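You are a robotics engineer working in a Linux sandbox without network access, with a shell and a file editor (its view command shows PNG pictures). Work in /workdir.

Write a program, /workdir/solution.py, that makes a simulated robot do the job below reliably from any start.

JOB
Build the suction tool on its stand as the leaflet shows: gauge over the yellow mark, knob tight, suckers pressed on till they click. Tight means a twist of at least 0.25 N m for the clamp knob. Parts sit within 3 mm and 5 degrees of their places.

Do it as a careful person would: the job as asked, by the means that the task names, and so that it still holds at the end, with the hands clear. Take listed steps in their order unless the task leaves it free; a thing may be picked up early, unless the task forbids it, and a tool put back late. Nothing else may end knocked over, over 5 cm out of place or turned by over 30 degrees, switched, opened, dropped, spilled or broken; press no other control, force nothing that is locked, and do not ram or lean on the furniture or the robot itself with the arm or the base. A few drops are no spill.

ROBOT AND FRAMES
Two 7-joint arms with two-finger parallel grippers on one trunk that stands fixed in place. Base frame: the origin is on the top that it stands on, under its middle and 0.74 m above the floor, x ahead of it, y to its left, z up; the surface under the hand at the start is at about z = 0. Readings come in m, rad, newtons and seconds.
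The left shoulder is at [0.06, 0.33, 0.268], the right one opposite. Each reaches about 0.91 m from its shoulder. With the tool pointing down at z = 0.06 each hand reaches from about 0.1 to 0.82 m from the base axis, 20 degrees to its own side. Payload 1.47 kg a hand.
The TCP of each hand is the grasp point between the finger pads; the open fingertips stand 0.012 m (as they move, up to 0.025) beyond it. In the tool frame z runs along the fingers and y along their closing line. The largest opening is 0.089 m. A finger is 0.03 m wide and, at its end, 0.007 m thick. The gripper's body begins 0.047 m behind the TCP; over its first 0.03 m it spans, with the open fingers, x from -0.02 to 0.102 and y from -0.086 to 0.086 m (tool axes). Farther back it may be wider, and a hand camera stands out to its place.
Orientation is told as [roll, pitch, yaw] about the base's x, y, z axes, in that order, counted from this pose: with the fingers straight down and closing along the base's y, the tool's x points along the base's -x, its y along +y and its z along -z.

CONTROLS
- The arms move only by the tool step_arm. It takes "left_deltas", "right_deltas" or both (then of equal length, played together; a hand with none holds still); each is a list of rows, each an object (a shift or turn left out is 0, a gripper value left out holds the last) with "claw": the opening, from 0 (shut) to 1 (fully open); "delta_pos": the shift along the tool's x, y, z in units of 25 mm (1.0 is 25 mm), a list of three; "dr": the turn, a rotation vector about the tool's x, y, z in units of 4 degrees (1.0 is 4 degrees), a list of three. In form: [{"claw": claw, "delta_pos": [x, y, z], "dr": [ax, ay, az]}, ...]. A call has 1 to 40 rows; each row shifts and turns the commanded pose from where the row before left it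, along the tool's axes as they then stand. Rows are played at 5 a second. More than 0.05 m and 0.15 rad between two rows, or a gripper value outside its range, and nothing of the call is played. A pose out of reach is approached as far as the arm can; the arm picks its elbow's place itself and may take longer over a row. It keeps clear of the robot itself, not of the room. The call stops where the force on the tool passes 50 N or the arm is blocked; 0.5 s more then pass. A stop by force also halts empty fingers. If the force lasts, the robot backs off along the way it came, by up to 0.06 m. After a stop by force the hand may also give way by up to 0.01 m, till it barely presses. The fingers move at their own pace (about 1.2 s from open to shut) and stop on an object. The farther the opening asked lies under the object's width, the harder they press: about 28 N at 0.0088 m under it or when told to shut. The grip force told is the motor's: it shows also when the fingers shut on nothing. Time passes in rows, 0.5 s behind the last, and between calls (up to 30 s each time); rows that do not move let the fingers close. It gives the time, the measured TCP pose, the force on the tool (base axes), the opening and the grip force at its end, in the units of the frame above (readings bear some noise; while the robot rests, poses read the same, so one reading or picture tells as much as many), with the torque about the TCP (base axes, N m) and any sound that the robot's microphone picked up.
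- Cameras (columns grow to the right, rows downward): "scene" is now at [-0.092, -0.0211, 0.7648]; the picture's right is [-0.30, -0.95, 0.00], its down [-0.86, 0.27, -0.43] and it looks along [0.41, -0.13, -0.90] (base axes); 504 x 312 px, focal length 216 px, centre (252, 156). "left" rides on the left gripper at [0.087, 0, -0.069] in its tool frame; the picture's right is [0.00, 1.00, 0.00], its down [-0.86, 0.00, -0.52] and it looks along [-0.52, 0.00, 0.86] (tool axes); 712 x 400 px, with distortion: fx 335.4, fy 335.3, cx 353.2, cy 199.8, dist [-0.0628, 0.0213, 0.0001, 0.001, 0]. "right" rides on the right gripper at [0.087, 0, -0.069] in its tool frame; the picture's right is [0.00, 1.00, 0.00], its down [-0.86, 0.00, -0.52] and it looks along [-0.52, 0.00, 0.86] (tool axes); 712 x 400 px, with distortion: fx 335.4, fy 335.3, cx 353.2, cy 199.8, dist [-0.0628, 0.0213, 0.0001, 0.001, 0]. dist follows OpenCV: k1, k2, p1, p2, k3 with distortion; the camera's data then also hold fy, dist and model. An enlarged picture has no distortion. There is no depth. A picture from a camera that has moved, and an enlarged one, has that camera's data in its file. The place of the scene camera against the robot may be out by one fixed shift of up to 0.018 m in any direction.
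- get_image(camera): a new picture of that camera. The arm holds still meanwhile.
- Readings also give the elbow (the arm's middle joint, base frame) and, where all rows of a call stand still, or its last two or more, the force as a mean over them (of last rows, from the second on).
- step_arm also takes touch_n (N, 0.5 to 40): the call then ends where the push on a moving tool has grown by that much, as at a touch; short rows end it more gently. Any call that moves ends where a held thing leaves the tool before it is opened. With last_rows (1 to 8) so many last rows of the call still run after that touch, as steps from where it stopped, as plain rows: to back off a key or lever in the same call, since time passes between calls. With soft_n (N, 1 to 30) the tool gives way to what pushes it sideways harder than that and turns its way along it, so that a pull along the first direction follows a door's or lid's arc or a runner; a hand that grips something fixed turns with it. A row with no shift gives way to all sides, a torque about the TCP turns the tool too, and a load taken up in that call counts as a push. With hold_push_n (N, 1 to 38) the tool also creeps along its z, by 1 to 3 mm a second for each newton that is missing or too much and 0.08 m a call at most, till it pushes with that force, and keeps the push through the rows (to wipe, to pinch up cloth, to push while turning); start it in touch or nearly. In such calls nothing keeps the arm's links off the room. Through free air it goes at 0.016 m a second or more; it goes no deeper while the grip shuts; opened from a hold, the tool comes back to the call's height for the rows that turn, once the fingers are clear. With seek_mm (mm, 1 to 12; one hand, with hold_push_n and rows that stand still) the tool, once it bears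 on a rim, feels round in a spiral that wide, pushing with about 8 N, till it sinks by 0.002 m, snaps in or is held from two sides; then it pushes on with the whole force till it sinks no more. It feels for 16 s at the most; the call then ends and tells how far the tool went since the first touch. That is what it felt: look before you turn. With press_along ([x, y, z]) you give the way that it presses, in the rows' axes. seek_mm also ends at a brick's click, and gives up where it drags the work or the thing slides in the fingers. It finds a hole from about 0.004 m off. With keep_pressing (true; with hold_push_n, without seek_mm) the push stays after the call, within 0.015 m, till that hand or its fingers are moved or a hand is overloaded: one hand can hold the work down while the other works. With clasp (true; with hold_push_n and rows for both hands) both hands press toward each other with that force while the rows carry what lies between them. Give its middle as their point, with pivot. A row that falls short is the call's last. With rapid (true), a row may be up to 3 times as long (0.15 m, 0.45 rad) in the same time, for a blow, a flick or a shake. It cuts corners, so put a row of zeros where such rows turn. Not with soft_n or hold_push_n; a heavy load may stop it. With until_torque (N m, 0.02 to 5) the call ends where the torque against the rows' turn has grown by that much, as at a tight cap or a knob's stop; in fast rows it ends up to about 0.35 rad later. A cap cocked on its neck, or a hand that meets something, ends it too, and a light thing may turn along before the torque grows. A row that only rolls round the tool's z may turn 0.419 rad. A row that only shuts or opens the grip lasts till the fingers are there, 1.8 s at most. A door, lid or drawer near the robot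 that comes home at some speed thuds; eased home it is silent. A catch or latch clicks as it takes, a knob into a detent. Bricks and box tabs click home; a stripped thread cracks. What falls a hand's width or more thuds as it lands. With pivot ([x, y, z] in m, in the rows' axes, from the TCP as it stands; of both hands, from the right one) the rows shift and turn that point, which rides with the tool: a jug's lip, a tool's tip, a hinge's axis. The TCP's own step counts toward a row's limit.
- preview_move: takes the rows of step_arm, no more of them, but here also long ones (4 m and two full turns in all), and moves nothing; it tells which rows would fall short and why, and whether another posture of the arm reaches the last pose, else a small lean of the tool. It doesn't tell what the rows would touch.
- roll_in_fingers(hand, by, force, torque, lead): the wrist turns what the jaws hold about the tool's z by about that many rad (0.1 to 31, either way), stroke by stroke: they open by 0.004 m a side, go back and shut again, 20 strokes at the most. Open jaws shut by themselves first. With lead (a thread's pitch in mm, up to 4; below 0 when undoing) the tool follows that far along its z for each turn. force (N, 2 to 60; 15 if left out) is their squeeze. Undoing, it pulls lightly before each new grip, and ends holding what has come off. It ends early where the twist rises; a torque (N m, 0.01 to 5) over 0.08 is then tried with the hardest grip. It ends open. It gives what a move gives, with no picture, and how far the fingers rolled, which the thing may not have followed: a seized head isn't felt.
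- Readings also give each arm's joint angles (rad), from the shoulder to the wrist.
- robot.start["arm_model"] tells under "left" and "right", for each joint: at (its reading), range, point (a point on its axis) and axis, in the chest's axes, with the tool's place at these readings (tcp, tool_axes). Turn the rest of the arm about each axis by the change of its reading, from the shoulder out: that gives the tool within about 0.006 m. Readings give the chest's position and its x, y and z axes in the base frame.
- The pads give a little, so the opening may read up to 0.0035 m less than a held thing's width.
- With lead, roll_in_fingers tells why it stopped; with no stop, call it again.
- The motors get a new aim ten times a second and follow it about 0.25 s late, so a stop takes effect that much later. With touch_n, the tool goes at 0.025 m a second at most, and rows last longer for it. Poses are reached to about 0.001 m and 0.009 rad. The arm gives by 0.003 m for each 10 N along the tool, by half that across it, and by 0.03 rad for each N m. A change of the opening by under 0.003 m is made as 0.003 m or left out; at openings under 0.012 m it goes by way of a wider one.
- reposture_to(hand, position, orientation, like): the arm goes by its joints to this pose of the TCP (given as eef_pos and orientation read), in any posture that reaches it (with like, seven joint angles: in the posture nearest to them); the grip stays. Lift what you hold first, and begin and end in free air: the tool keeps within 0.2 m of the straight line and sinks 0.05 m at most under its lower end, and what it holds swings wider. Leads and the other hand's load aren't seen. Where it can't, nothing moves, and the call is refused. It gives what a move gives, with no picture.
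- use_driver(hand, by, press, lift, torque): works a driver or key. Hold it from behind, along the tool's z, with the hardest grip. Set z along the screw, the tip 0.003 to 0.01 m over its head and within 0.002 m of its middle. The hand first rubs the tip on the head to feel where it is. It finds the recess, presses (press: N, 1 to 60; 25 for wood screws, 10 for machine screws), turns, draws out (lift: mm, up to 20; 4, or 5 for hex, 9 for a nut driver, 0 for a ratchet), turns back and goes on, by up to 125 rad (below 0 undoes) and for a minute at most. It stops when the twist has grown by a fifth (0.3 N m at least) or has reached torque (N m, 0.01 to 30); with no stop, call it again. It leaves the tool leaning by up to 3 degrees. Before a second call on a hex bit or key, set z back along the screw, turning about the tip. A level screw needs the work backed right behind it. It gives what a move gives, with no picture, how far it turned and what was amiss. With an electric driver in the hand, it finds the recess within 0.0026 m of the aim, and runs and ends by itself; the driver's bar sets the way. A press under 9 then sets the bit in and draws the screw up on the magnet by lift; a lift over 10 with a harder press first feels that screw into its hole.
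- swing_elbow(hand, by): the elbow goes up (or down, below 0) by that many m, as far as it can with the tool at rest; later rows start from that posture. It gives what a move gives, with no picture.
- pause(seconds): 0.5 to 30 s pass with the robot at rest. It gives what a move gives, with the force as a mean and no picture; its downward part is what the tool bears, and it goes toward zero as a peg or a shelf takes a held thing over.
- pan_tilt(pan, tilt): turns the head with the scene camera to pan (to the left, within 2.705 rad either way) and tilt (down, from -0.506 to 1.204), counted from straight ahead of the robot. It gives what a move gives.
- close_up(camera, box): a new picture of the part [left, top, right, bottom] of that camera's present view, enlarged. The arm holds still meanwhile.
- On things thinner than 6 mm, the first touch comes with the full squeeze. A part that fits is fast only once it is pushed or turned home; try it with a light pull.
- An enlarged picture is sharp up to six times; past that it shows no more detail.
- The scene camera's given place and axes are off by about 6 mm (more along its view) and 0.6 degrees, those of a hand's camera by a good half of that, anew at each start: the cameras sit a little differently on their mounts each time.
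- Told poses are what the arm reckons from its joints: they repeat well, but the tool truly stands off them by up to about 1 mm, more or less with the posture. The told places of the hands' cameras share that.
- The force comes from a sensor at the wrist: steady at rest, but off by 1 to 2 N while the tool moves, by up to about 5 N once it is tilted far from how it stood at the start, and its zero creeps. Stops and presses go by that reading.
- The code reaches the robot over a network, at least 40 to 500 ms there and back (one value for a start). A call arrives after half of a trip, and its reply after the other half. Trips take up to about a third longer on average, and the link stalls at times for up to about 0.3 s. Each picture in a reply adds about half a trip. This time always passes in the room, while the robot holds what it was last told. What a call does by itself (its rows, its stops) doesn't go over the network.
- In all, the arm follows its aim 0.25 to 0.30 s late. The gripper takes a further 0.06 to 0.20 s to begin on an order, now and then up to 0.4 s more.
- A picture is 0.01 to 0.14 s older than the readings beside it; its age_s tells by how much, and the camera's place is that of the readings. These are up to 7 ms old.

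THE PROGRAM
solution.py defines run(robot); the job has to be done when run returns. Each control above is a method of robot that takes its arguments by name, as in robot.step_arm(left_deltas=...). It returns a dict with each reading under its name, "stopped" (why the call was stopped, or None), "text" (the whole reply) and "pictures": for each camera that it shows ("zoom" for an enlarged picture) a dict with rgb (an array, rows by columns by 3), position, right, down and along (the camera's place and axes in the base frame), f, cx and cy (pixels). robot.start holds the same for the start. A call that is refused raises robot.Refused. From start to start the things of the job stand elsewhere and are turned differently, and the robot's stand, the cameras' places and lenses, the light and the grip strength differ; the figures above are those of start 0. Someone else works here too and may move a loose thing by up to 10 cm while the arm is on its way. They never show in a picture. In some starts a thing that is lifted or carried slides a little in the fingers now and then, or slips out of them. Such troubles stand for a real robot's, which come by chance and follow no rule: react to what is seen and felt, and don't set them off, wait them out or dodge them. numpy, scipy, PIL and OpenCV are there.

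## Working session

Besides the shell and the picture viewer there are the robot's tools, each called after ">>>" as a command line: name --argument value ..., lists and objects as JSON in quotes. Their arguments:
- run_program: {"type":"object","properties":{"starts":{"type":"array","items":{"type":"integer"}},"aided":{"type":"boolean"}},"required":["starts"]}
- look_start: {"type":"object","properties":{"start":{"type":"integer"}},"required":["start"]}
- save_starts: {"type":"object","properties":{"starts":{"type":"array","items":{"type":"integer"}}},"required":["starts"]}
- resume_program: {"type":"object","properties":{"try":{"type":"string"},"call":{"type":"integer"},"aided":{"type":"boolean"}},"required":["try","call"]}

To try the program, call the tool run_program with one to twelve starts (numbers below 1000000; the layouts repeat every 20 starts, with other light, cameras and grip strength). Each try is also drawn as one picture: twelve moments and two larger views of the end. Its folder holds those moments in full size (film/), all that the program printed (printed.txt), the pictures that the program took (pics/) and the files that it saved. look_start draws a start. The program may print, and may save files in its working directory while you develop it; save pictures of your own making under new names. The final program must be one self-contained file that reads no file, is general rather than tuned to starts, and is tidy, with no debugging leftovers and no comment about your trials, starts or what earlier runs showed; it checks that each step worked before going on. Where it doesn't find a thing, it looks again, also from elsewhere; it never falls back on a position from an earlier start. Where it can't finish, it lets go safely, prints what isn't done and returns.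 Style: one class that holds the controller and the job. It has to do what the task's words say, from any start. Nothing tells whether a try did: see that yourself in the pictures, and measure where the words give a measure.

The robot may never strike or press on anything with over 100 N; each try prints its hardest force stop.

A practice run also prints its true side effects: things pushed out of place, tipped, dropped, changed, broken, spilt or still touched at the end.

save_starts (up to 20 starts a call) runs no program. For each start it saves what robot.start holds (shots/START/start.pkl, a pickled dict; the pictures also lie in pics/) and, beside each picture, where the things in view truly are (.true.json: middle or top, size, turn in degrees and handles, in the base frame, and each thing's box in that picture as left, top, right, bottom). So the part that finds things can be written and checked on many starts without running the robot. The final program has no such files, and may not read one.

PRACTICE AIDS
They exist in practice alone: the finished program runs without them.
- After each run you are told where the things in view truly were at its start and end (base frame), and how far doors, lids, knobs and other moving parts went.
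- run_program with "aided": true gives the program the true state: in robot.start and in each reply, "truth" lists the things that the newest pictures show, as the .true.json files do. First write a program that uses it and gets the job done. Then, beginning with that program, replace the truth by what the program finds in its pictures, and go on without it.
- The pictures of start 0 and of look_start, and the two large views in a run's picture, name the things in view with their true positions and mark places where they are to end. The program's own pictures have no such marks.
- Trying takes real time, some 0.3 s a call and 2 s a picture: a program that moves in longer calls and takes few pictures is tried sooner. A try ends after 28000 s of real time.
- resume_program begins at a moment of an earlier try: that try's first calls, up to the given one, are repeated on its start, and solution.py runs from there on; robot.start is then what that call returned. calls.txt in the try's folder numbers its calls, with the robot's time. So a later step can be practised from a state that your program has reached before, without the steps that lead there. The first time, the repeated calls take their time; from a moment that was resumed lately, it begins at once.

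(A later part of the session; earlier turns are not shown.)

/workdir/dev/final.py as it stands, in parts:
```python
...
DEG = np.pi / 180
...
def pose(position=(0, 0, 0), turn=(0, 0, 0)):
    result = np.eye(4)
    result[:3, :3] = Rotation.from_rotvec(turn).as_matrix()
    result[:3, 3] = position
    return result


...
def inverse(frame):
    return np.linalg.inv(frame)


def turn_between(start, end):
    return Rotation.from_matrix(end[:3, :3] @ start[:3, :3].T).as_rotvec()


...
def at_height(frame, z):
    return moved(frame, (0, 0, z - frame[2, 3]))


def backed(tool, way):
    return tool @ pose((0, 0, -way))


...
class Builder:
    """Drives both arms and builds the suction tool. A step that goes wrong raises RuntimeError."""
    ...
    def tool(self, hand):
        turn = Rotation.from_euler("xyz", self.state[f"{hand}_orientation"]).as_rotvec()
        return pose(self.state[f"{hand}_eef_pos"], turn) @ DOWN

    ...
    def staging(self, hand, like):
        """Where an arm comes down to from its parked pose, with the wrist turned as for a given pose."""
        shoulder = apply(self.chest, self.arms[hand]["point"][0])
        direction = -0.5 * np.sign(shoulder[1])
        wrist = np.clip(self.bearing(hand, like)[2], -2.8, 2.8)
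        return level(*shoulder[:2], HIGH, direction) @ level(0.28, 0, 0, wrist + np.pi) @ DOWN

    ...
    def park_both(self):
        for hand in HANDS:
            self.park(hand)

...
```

View /workdir/dev/t.png

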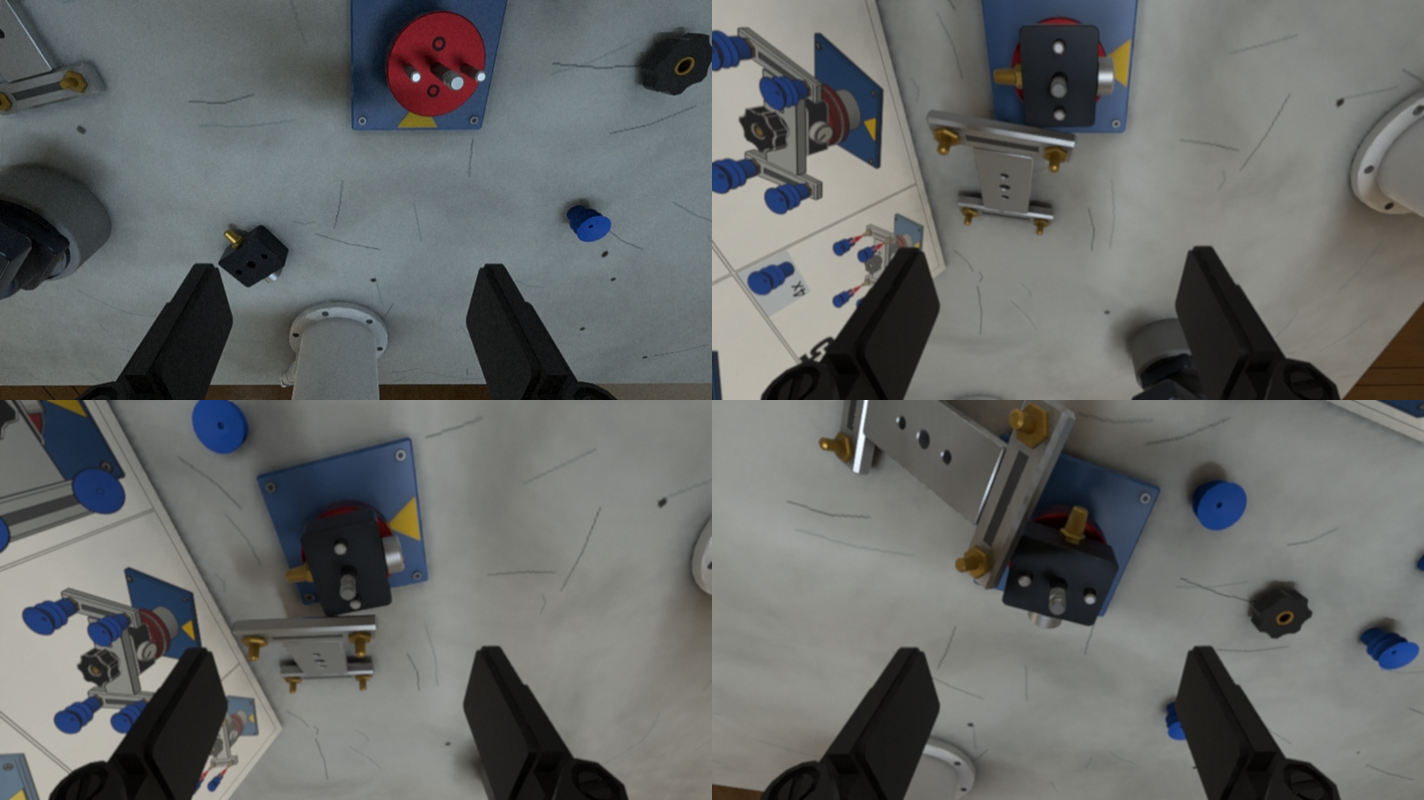

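```bash
cd /workdir && cat dev/final.py > solution.py && cat >> solution.py <<'E'

def run(robot):
    b=Builder(robot); b.park_both()
    def T(x,y,z,r,p,w): return pose(np.array([x,y,z])/1000,Rotation.from_euler('xyz',[r,p,w],degrees=True).as_rotvec())
    f=open('out.txt','w')
    for h,g in [('right',T(159.3,-295.8,29.3,180,41.5,-23.2)),('right',backed(T(159.3,-295.8,29.3,180,41.5,-23.2),.05)),('left',backed(T(116.1,-158.5,26,180,-13.8,-39.9),.09)),('right',backed(T(428.0,-257.4,27.7,-180,-56.3,35.6),.09)),('right',T(400,-250,30,180,0,0)),('right',T(400,-250,30,180,0,150)),('left',T(400,-50,30,180,0,-100))]:
        for via in (0,1):
            ps=[b.tool(h)]+([b.staging(h,g),at_height(g,.3)] if via else [])+[g]
            st=[inverse(a)@c for a,c in zip(ps,ps[1:])]
            rows=[{"delta_pos": (s[:3,3]/0.025).tolist(),"dr": (turn_between(np.eye(4),s)/(4*DEG)).tolist()} for s in st]
            try:
                r=robot.preview_move(**{h+'_deltas':rows}); print(h,via,{k:v for k,v in r.items() if k not in('text',)},'|',r['text'],file=f)
            except robot.Refused as e: print('REF',e,file=f)
E
```

```text
(no output)
```

>>> run_program --starts '[15]' --aided true

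```text
start 15: the program ran to its end; ended at 15 s after 20 calls; force stops 0; side effects: none; picture: runs/029_start15/film.png
truly, at the start (base frame, m): ejector block middle [0.189, -0.038, 0.012], turned 171.0 degrees; suction frame middle [0.181, 0.15, 0.012], turned 170.0 degrees; clamp knob middle [0.109, -0.237, 0.011], turned 111.0 degrees; bellows sucker middle [0.367, -0.071, 0.015], turned 58.0 degrees; bellows sucker middle [0.141, -0.157, 0.015], turned -90.0 degrees; bellows sucker middle [0.275, -0.257, 0.015], turned 24.0 degrees; bellows sucker middle [0.381, -0.288, 0.015], turned 101.0 degrees; leaflet middle [0.517, -0.139, 0.133], turned -88.0 degrees
truly, at the end (base frame, m): ejector block middle [0.189, -0.038, 0.012], turned 171.0 degrees; suction frame middle [0.181, 0.15, 0.012], turned 170.0 degrees; clamp knob middle [0.109, -0.237, 0.011], turned 111.0 degrees; bellows sucker middle [0.367, -0.071, 0.015], turned 58.0 degrees; bellows sucker middle [0.141, -0.157, 0.015], turned -90.0 degrees; bellows sucker middle [0.275, -0.257, 0.015], turned 24.0 degrees; bellows sucker middle [0.381, -0.288, 0.015], turned 101.0 degrees
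```

```bash
cd /workdir && cut -c1-520 runs/029_start15/out.txt
```

```text
right 0 {'stopped': None, 'right hand would fall short': "row 1 (row 1: the arm would meet the robot's body; short by 0.072 m and 0.14 rad; no clear posture reaches the last pose from here)", 'truth': [{'name': 'ejector block', 'centre': [0.189, -0.038, 0.012], 'size': [0.056, 0.072, 0.024], 'yaw': 171.0, 'tilt': 0, 'foot_top_z': [0.0, 0.024]}, {'name': 'suction frame', 'centre': [0.181, 0.15, 0.012], 'size': [0.14, 0.092, 0.024], 'yaw': 170.0, 'tilt': 0, 'foot_top_z': [0.0, 0.024]}, {'name': 'clamp knob', 'centre'
right 1 {'stopped': None, 'right hand would fall short': "row 3 (row 3: the arm would meet the robot's body; short by 0.258 m and 0.0 rad; no clear posture reaches the last pose from here)", 'truth': [{'name': 'ejector block', 'centre': [0.189, -0.038, 0.012], 'size': [0.056, 0.072, 0.024], 'yaw': 171.0, 'tilt': 0, 'foot_top_z': [0.0, 0.024]}, {'name': 'suction frame', 'centre': [0.181, 0.15, 0.012], 'size': [0.14, 0.092, 0.024], 'yaw': 170.0, 'tilt': 0, 'foot_top_z': [0.0, 0.024]}, {'name': 'clamp knob', 'centre':
right 0 {'stopped': None, 'every row is in reach': '', 'truth': [{'name': 'ejector block', 'centre': [0.189, -0.038, 0.012], 'size': [0.056, 0.072, 0.024], 'yaw': 171.0, 'tilt': 0, 'foot_top_z': [0.0, 0.024]}, {'name': 'suction frame', 'centre': [0.181, 0.15, 0.012], 'size': [0.14, 0.092, 0.024], 'yaw': 170.0, 'tilt': 0, 'foot_top_z': [0.0, 0.024]}, {'name': 'clamp knob', 'centre': [0.109, -0.237, 0.011], 'size': [0.04, 0.04, 0.021], 'yaw': 111.0, 'tilt': 0, 'foot_top_z': [0.0, 0.021]}, {'name': 'bellows sucker', '
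right 1 {'stopped': None, 'every row is in reach': '', 'truth': [{'name': 'ejector block', 'centre': [0.189, -0.038, 0.012], 'size': [0.056, 0.072, 0.024], 'yaw': 171.0, 'tilt': 0, 'foot_top_z': [0.0, 0.024]}, {'name': 'suction frame', 'centre': [0.181, 0.15, 0.012], 'size': [0.14, 0.092, 0.024], 'yaw': 170.0, 'tilt': 0, 'foot_top_z': [0.0, 0.024]}, {'name': 'clamp knob', 'centre': [0.109, -0.237, 0.011], 'size': [0.04, 0.04, 0.021], 'yaw': 111.0, 'tilt': 0, 'foot_top_z': [0.0, 0.021]}, {'name': 'bellows sucker', '
left 0 {'stopped': None, 'every row is in reach': '', 'truth': [{'name': 'ejector block', 'centre': [0.189, -0.038, 0.012], 'size': [0.056, 0.072, 0.024], 'yaw': 171.0, 'tilt': 0, 'foot_top_z': [0.0, 0.024]}, {'name': 'suction frame', 'centre': [0.181, 0.15, 0.012], 'size': [0.14, 0.092, 0.024], 'yaw': 170.0, 'tilt': 0, 'foot_top_z': [0.0, 0.024]}, {'name': 'clamp knob', 'centre': [0.109, -0.237, 0.011], 'size': [0.04, 0.04, 0.021], 'yaw': 111.0, 'tilt': 0, 'foot_top_z': [0.0, 0.021]}, {'name': 'bellows sucker', 'c
left 1 {'stopped': None, 'left hand would fall short': 'row 3 (row 3: the arm would meet the other arm; short by 0.09 m and 0.0 rad; another posture of the arm reaches the last pose)', 'truth': [{'name': 'ejector block', 'centre': [0.189, -0.038, 0.012], 'size': [0.056, 0.072, 0.024], 'yaw': 171.0, 'tilt': 0, 'foot_top_z': [0.0, 0.024]}, {'name': 'suction frame', 'centre': [0.181, 0.15, 0.012], 'size': [0.14, 0.092, 0.024], 'yaw': 170.0, 'tilt': 0, 'foot_top_z': [0.0, 0.024]}, {'name': 'clamp knob', 'centre': [0.10
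right 0 {'stopped': None, 'right hand would fall short': 'row 1 (row 1: joint 2, 4 at its end (1 is at the shoulder); short by 0.112 m and 0.192 rad; another posture of the arm reaches the last pose)', 'truth': [{'name': 'ejector block', 'centre': [0.189, -0.038, 0.012], 'size': [0.056, 0.072, 0.024], 'yaw': 171.0, 'tilt': 0, 'foot_top_z': [0.0, 0.024]}, {'name': 'suction frame', 'centre': [0.181, 0.15, 0.012], 'size': [0.14, 0.092, 0.024], 'yaw': 170.0, 'tilt': 0, 'foot_top_z': [0.0, 0.024]}, {'name': 'clamp knob'
right 1 {'stopped': None, 'right hand would fall short': "row 3 (row 3: the arm would meet the robot's body; short by 0.111 m and 0.0 rad; another posture of the arm reaches the last pose)", 'truth': [{'name': 'ejector block', 'centre': [0.189, -0.038, 0.012], 'size': [0.056, 0.072, 0.024], 'yaw': 171.0, 'tilt': 0, 'foot_top_z': [0.0, 0.024]}, {'name': 'suction frame', 'centre': [0.181, 0.15, 0.012], 'size': [0.14, 0.092, 0.024], 'yaw': 170.0, 'tilt': 0, 'foot_top_z': [0.0, 0.024]}, {'name': 'clamp knob', 'centre':
right 0 {'stopped': None, 'every row is in reach': '', 'truth': [{'name': 'ejector block', 'centre': [0.189, -0.038, 0.012], 'size': [0.056, 0.072, 0.024], 'yaw': 171.0, 'tilt': 0, 'foot_top_z': [0.0, 0.024]}, {'name': 'suction frame', 'centre': [0.181, 0.15, 0.012], 'size': [0.14, 0.092, 0.024], 'yaw': 170.0, 'tilt': 0, 'foot_top_z': [0.0, 0.024]}, {'name': 'clamp knob', 'centre': [0.109, -0.237, 0.011], 'size': [0.04, 0.04, 0.021], 'yaw': 111.0, 'tilt': 0, 'foot_top_z': [0.0, 0.021]}, {'name': 'bellows sucker', '
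right 1 {'stopped': None, 'every row is in reach': '', 'truth': [{'name': 'ejector block', 'centre': [0.189, -0.038, 0.012], 'size': [0.056, 0.072, 0.024], 'yaw': 171.0, 'tilt': 0, 'foot_top_z': [0.0, 0.024]}, {'name': 'suction frame', 'centre': [0.181, 0.15, 0.012], 'size': [0.14, 0.092, 0.024], 'yaw': 170.0, 'tilt': 0, 'foot_top_z': [0.0, 0.024]}, {'name': 'clamp knob', 'centre': [0.109, -0.237, 0.011], 'size': [0.04, 0.04, 0.021], 'yaw': 111.0, 'tilt': 0, 'foot_top_z': [0.0, 0.021]}, {'name': 'bellows sucker', '
right 0 {'stopped': None, 'every row is in reach': '', 'truth': [{'name': 'ejector block', 'centre': [0.189, -0.038, 0.012], 'size': [0.056, 0.072, 0.024], 'yaw': 171.0, 'tilt': 0, 'foot_top_z': [0.0, 0.024]}, {'name': 'suction frame', 'centre': [0.181, 0.15, 0.012], 'size': [0.14, 0.092, 0.024], 'yaw': 170.0, 'tilt': 0, 'foot_top_z': [0.0, 0.024]}, {'name': 'clamp knob', 'centre': [0.109, -0.237, 0.011], 'size': [0.04, 0.04, 0.021], 'yaw': 111.0, 'tilt': 0, 'foot_top_z': [0.0, 0.021]}, {'name': 'bellows sucker', '
right 1 {'stopped': None, 'every row is in reach': '', 'truth': [{'name': 'ejector block', 'centre': [0.189, -0.038, 0.012], 'size': [0.056, 0.072, 0.024], 'yaw': 171.0, 'tilt': 0, 'foot_top_z': [0.0, 0.024]}, {'name': 'suction frame', 'centre': [0.181, 0.15, 0.012], 'size': [0.14, 0.092, 0.024], 'yaw': 170.0, 'tilt': 0, 'foot_top_z': [0.0, 0.024]}, {'name': 'clamp knob', 'centre': [0.109, -0.237, 0.011], 'size': [0.04, 0.04, 0.021], 'yaw': 111.0, 'tilt': 0, 'foot_top_z': [0.0, 0.021]}, {'name': 'bellows sucker', '
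left 0 {'stopped': None, 'every row is in reach': '', 'truth': [{'name': 'ejector block', 'centre': [0.189, -0.038, 0.012], 'size': [0.056, 0.072, 0.024], 'yaw': 171.0, 'tilt': 0, 'foot_top_z': [0.0, 0.024]}, {'name': 'suction frame', 'centre': [0.181, 0.15, 0.012], 'size': [0.14, 0.092, 0.024], 'yaw': 170.0, 'tilt': 0, 'foot_top_z': [0.0, 0.024]}, {'name': 'clamp knob', 'centre': [0.109, -0.237, 0.011], 'size': [0.04, 0.04, 0.021], 'yaw': 111.0, 'tilt': 0, 'foot_top_z': [0.0, 0.021]}, {'name': 'bellows sucker', 'c
left 1 {'stopped': None, 'every row is in reach': '', 'truth': [{'name': 'ejector block', 'centre': [0.189, -0.038, 0.012], 'size': [0.056, 0.072, 0.024], 'yaw': 171.0, 'tilt': 0, 'foot_top_z': [0.0, 0.024]}, {'name': 'suction frame', 'centre': [0.181, 0.15, 0.012], 'size': [0.14, 0.092, 0.024], 'yaw': 170.0, 'tilt': 0, 'foot_top_z': [0.0, 0.024]}, {'name': 'clamp knob', 'centre': [0.109, -0.237, 0.011], 'size': [0.04, 0.04, 0.021], 'yaw': 111.0, 'tilt': 0, 'foot_top_z': [0.0, 0.021]}, {'name': 'bellows sucker', 'c
```

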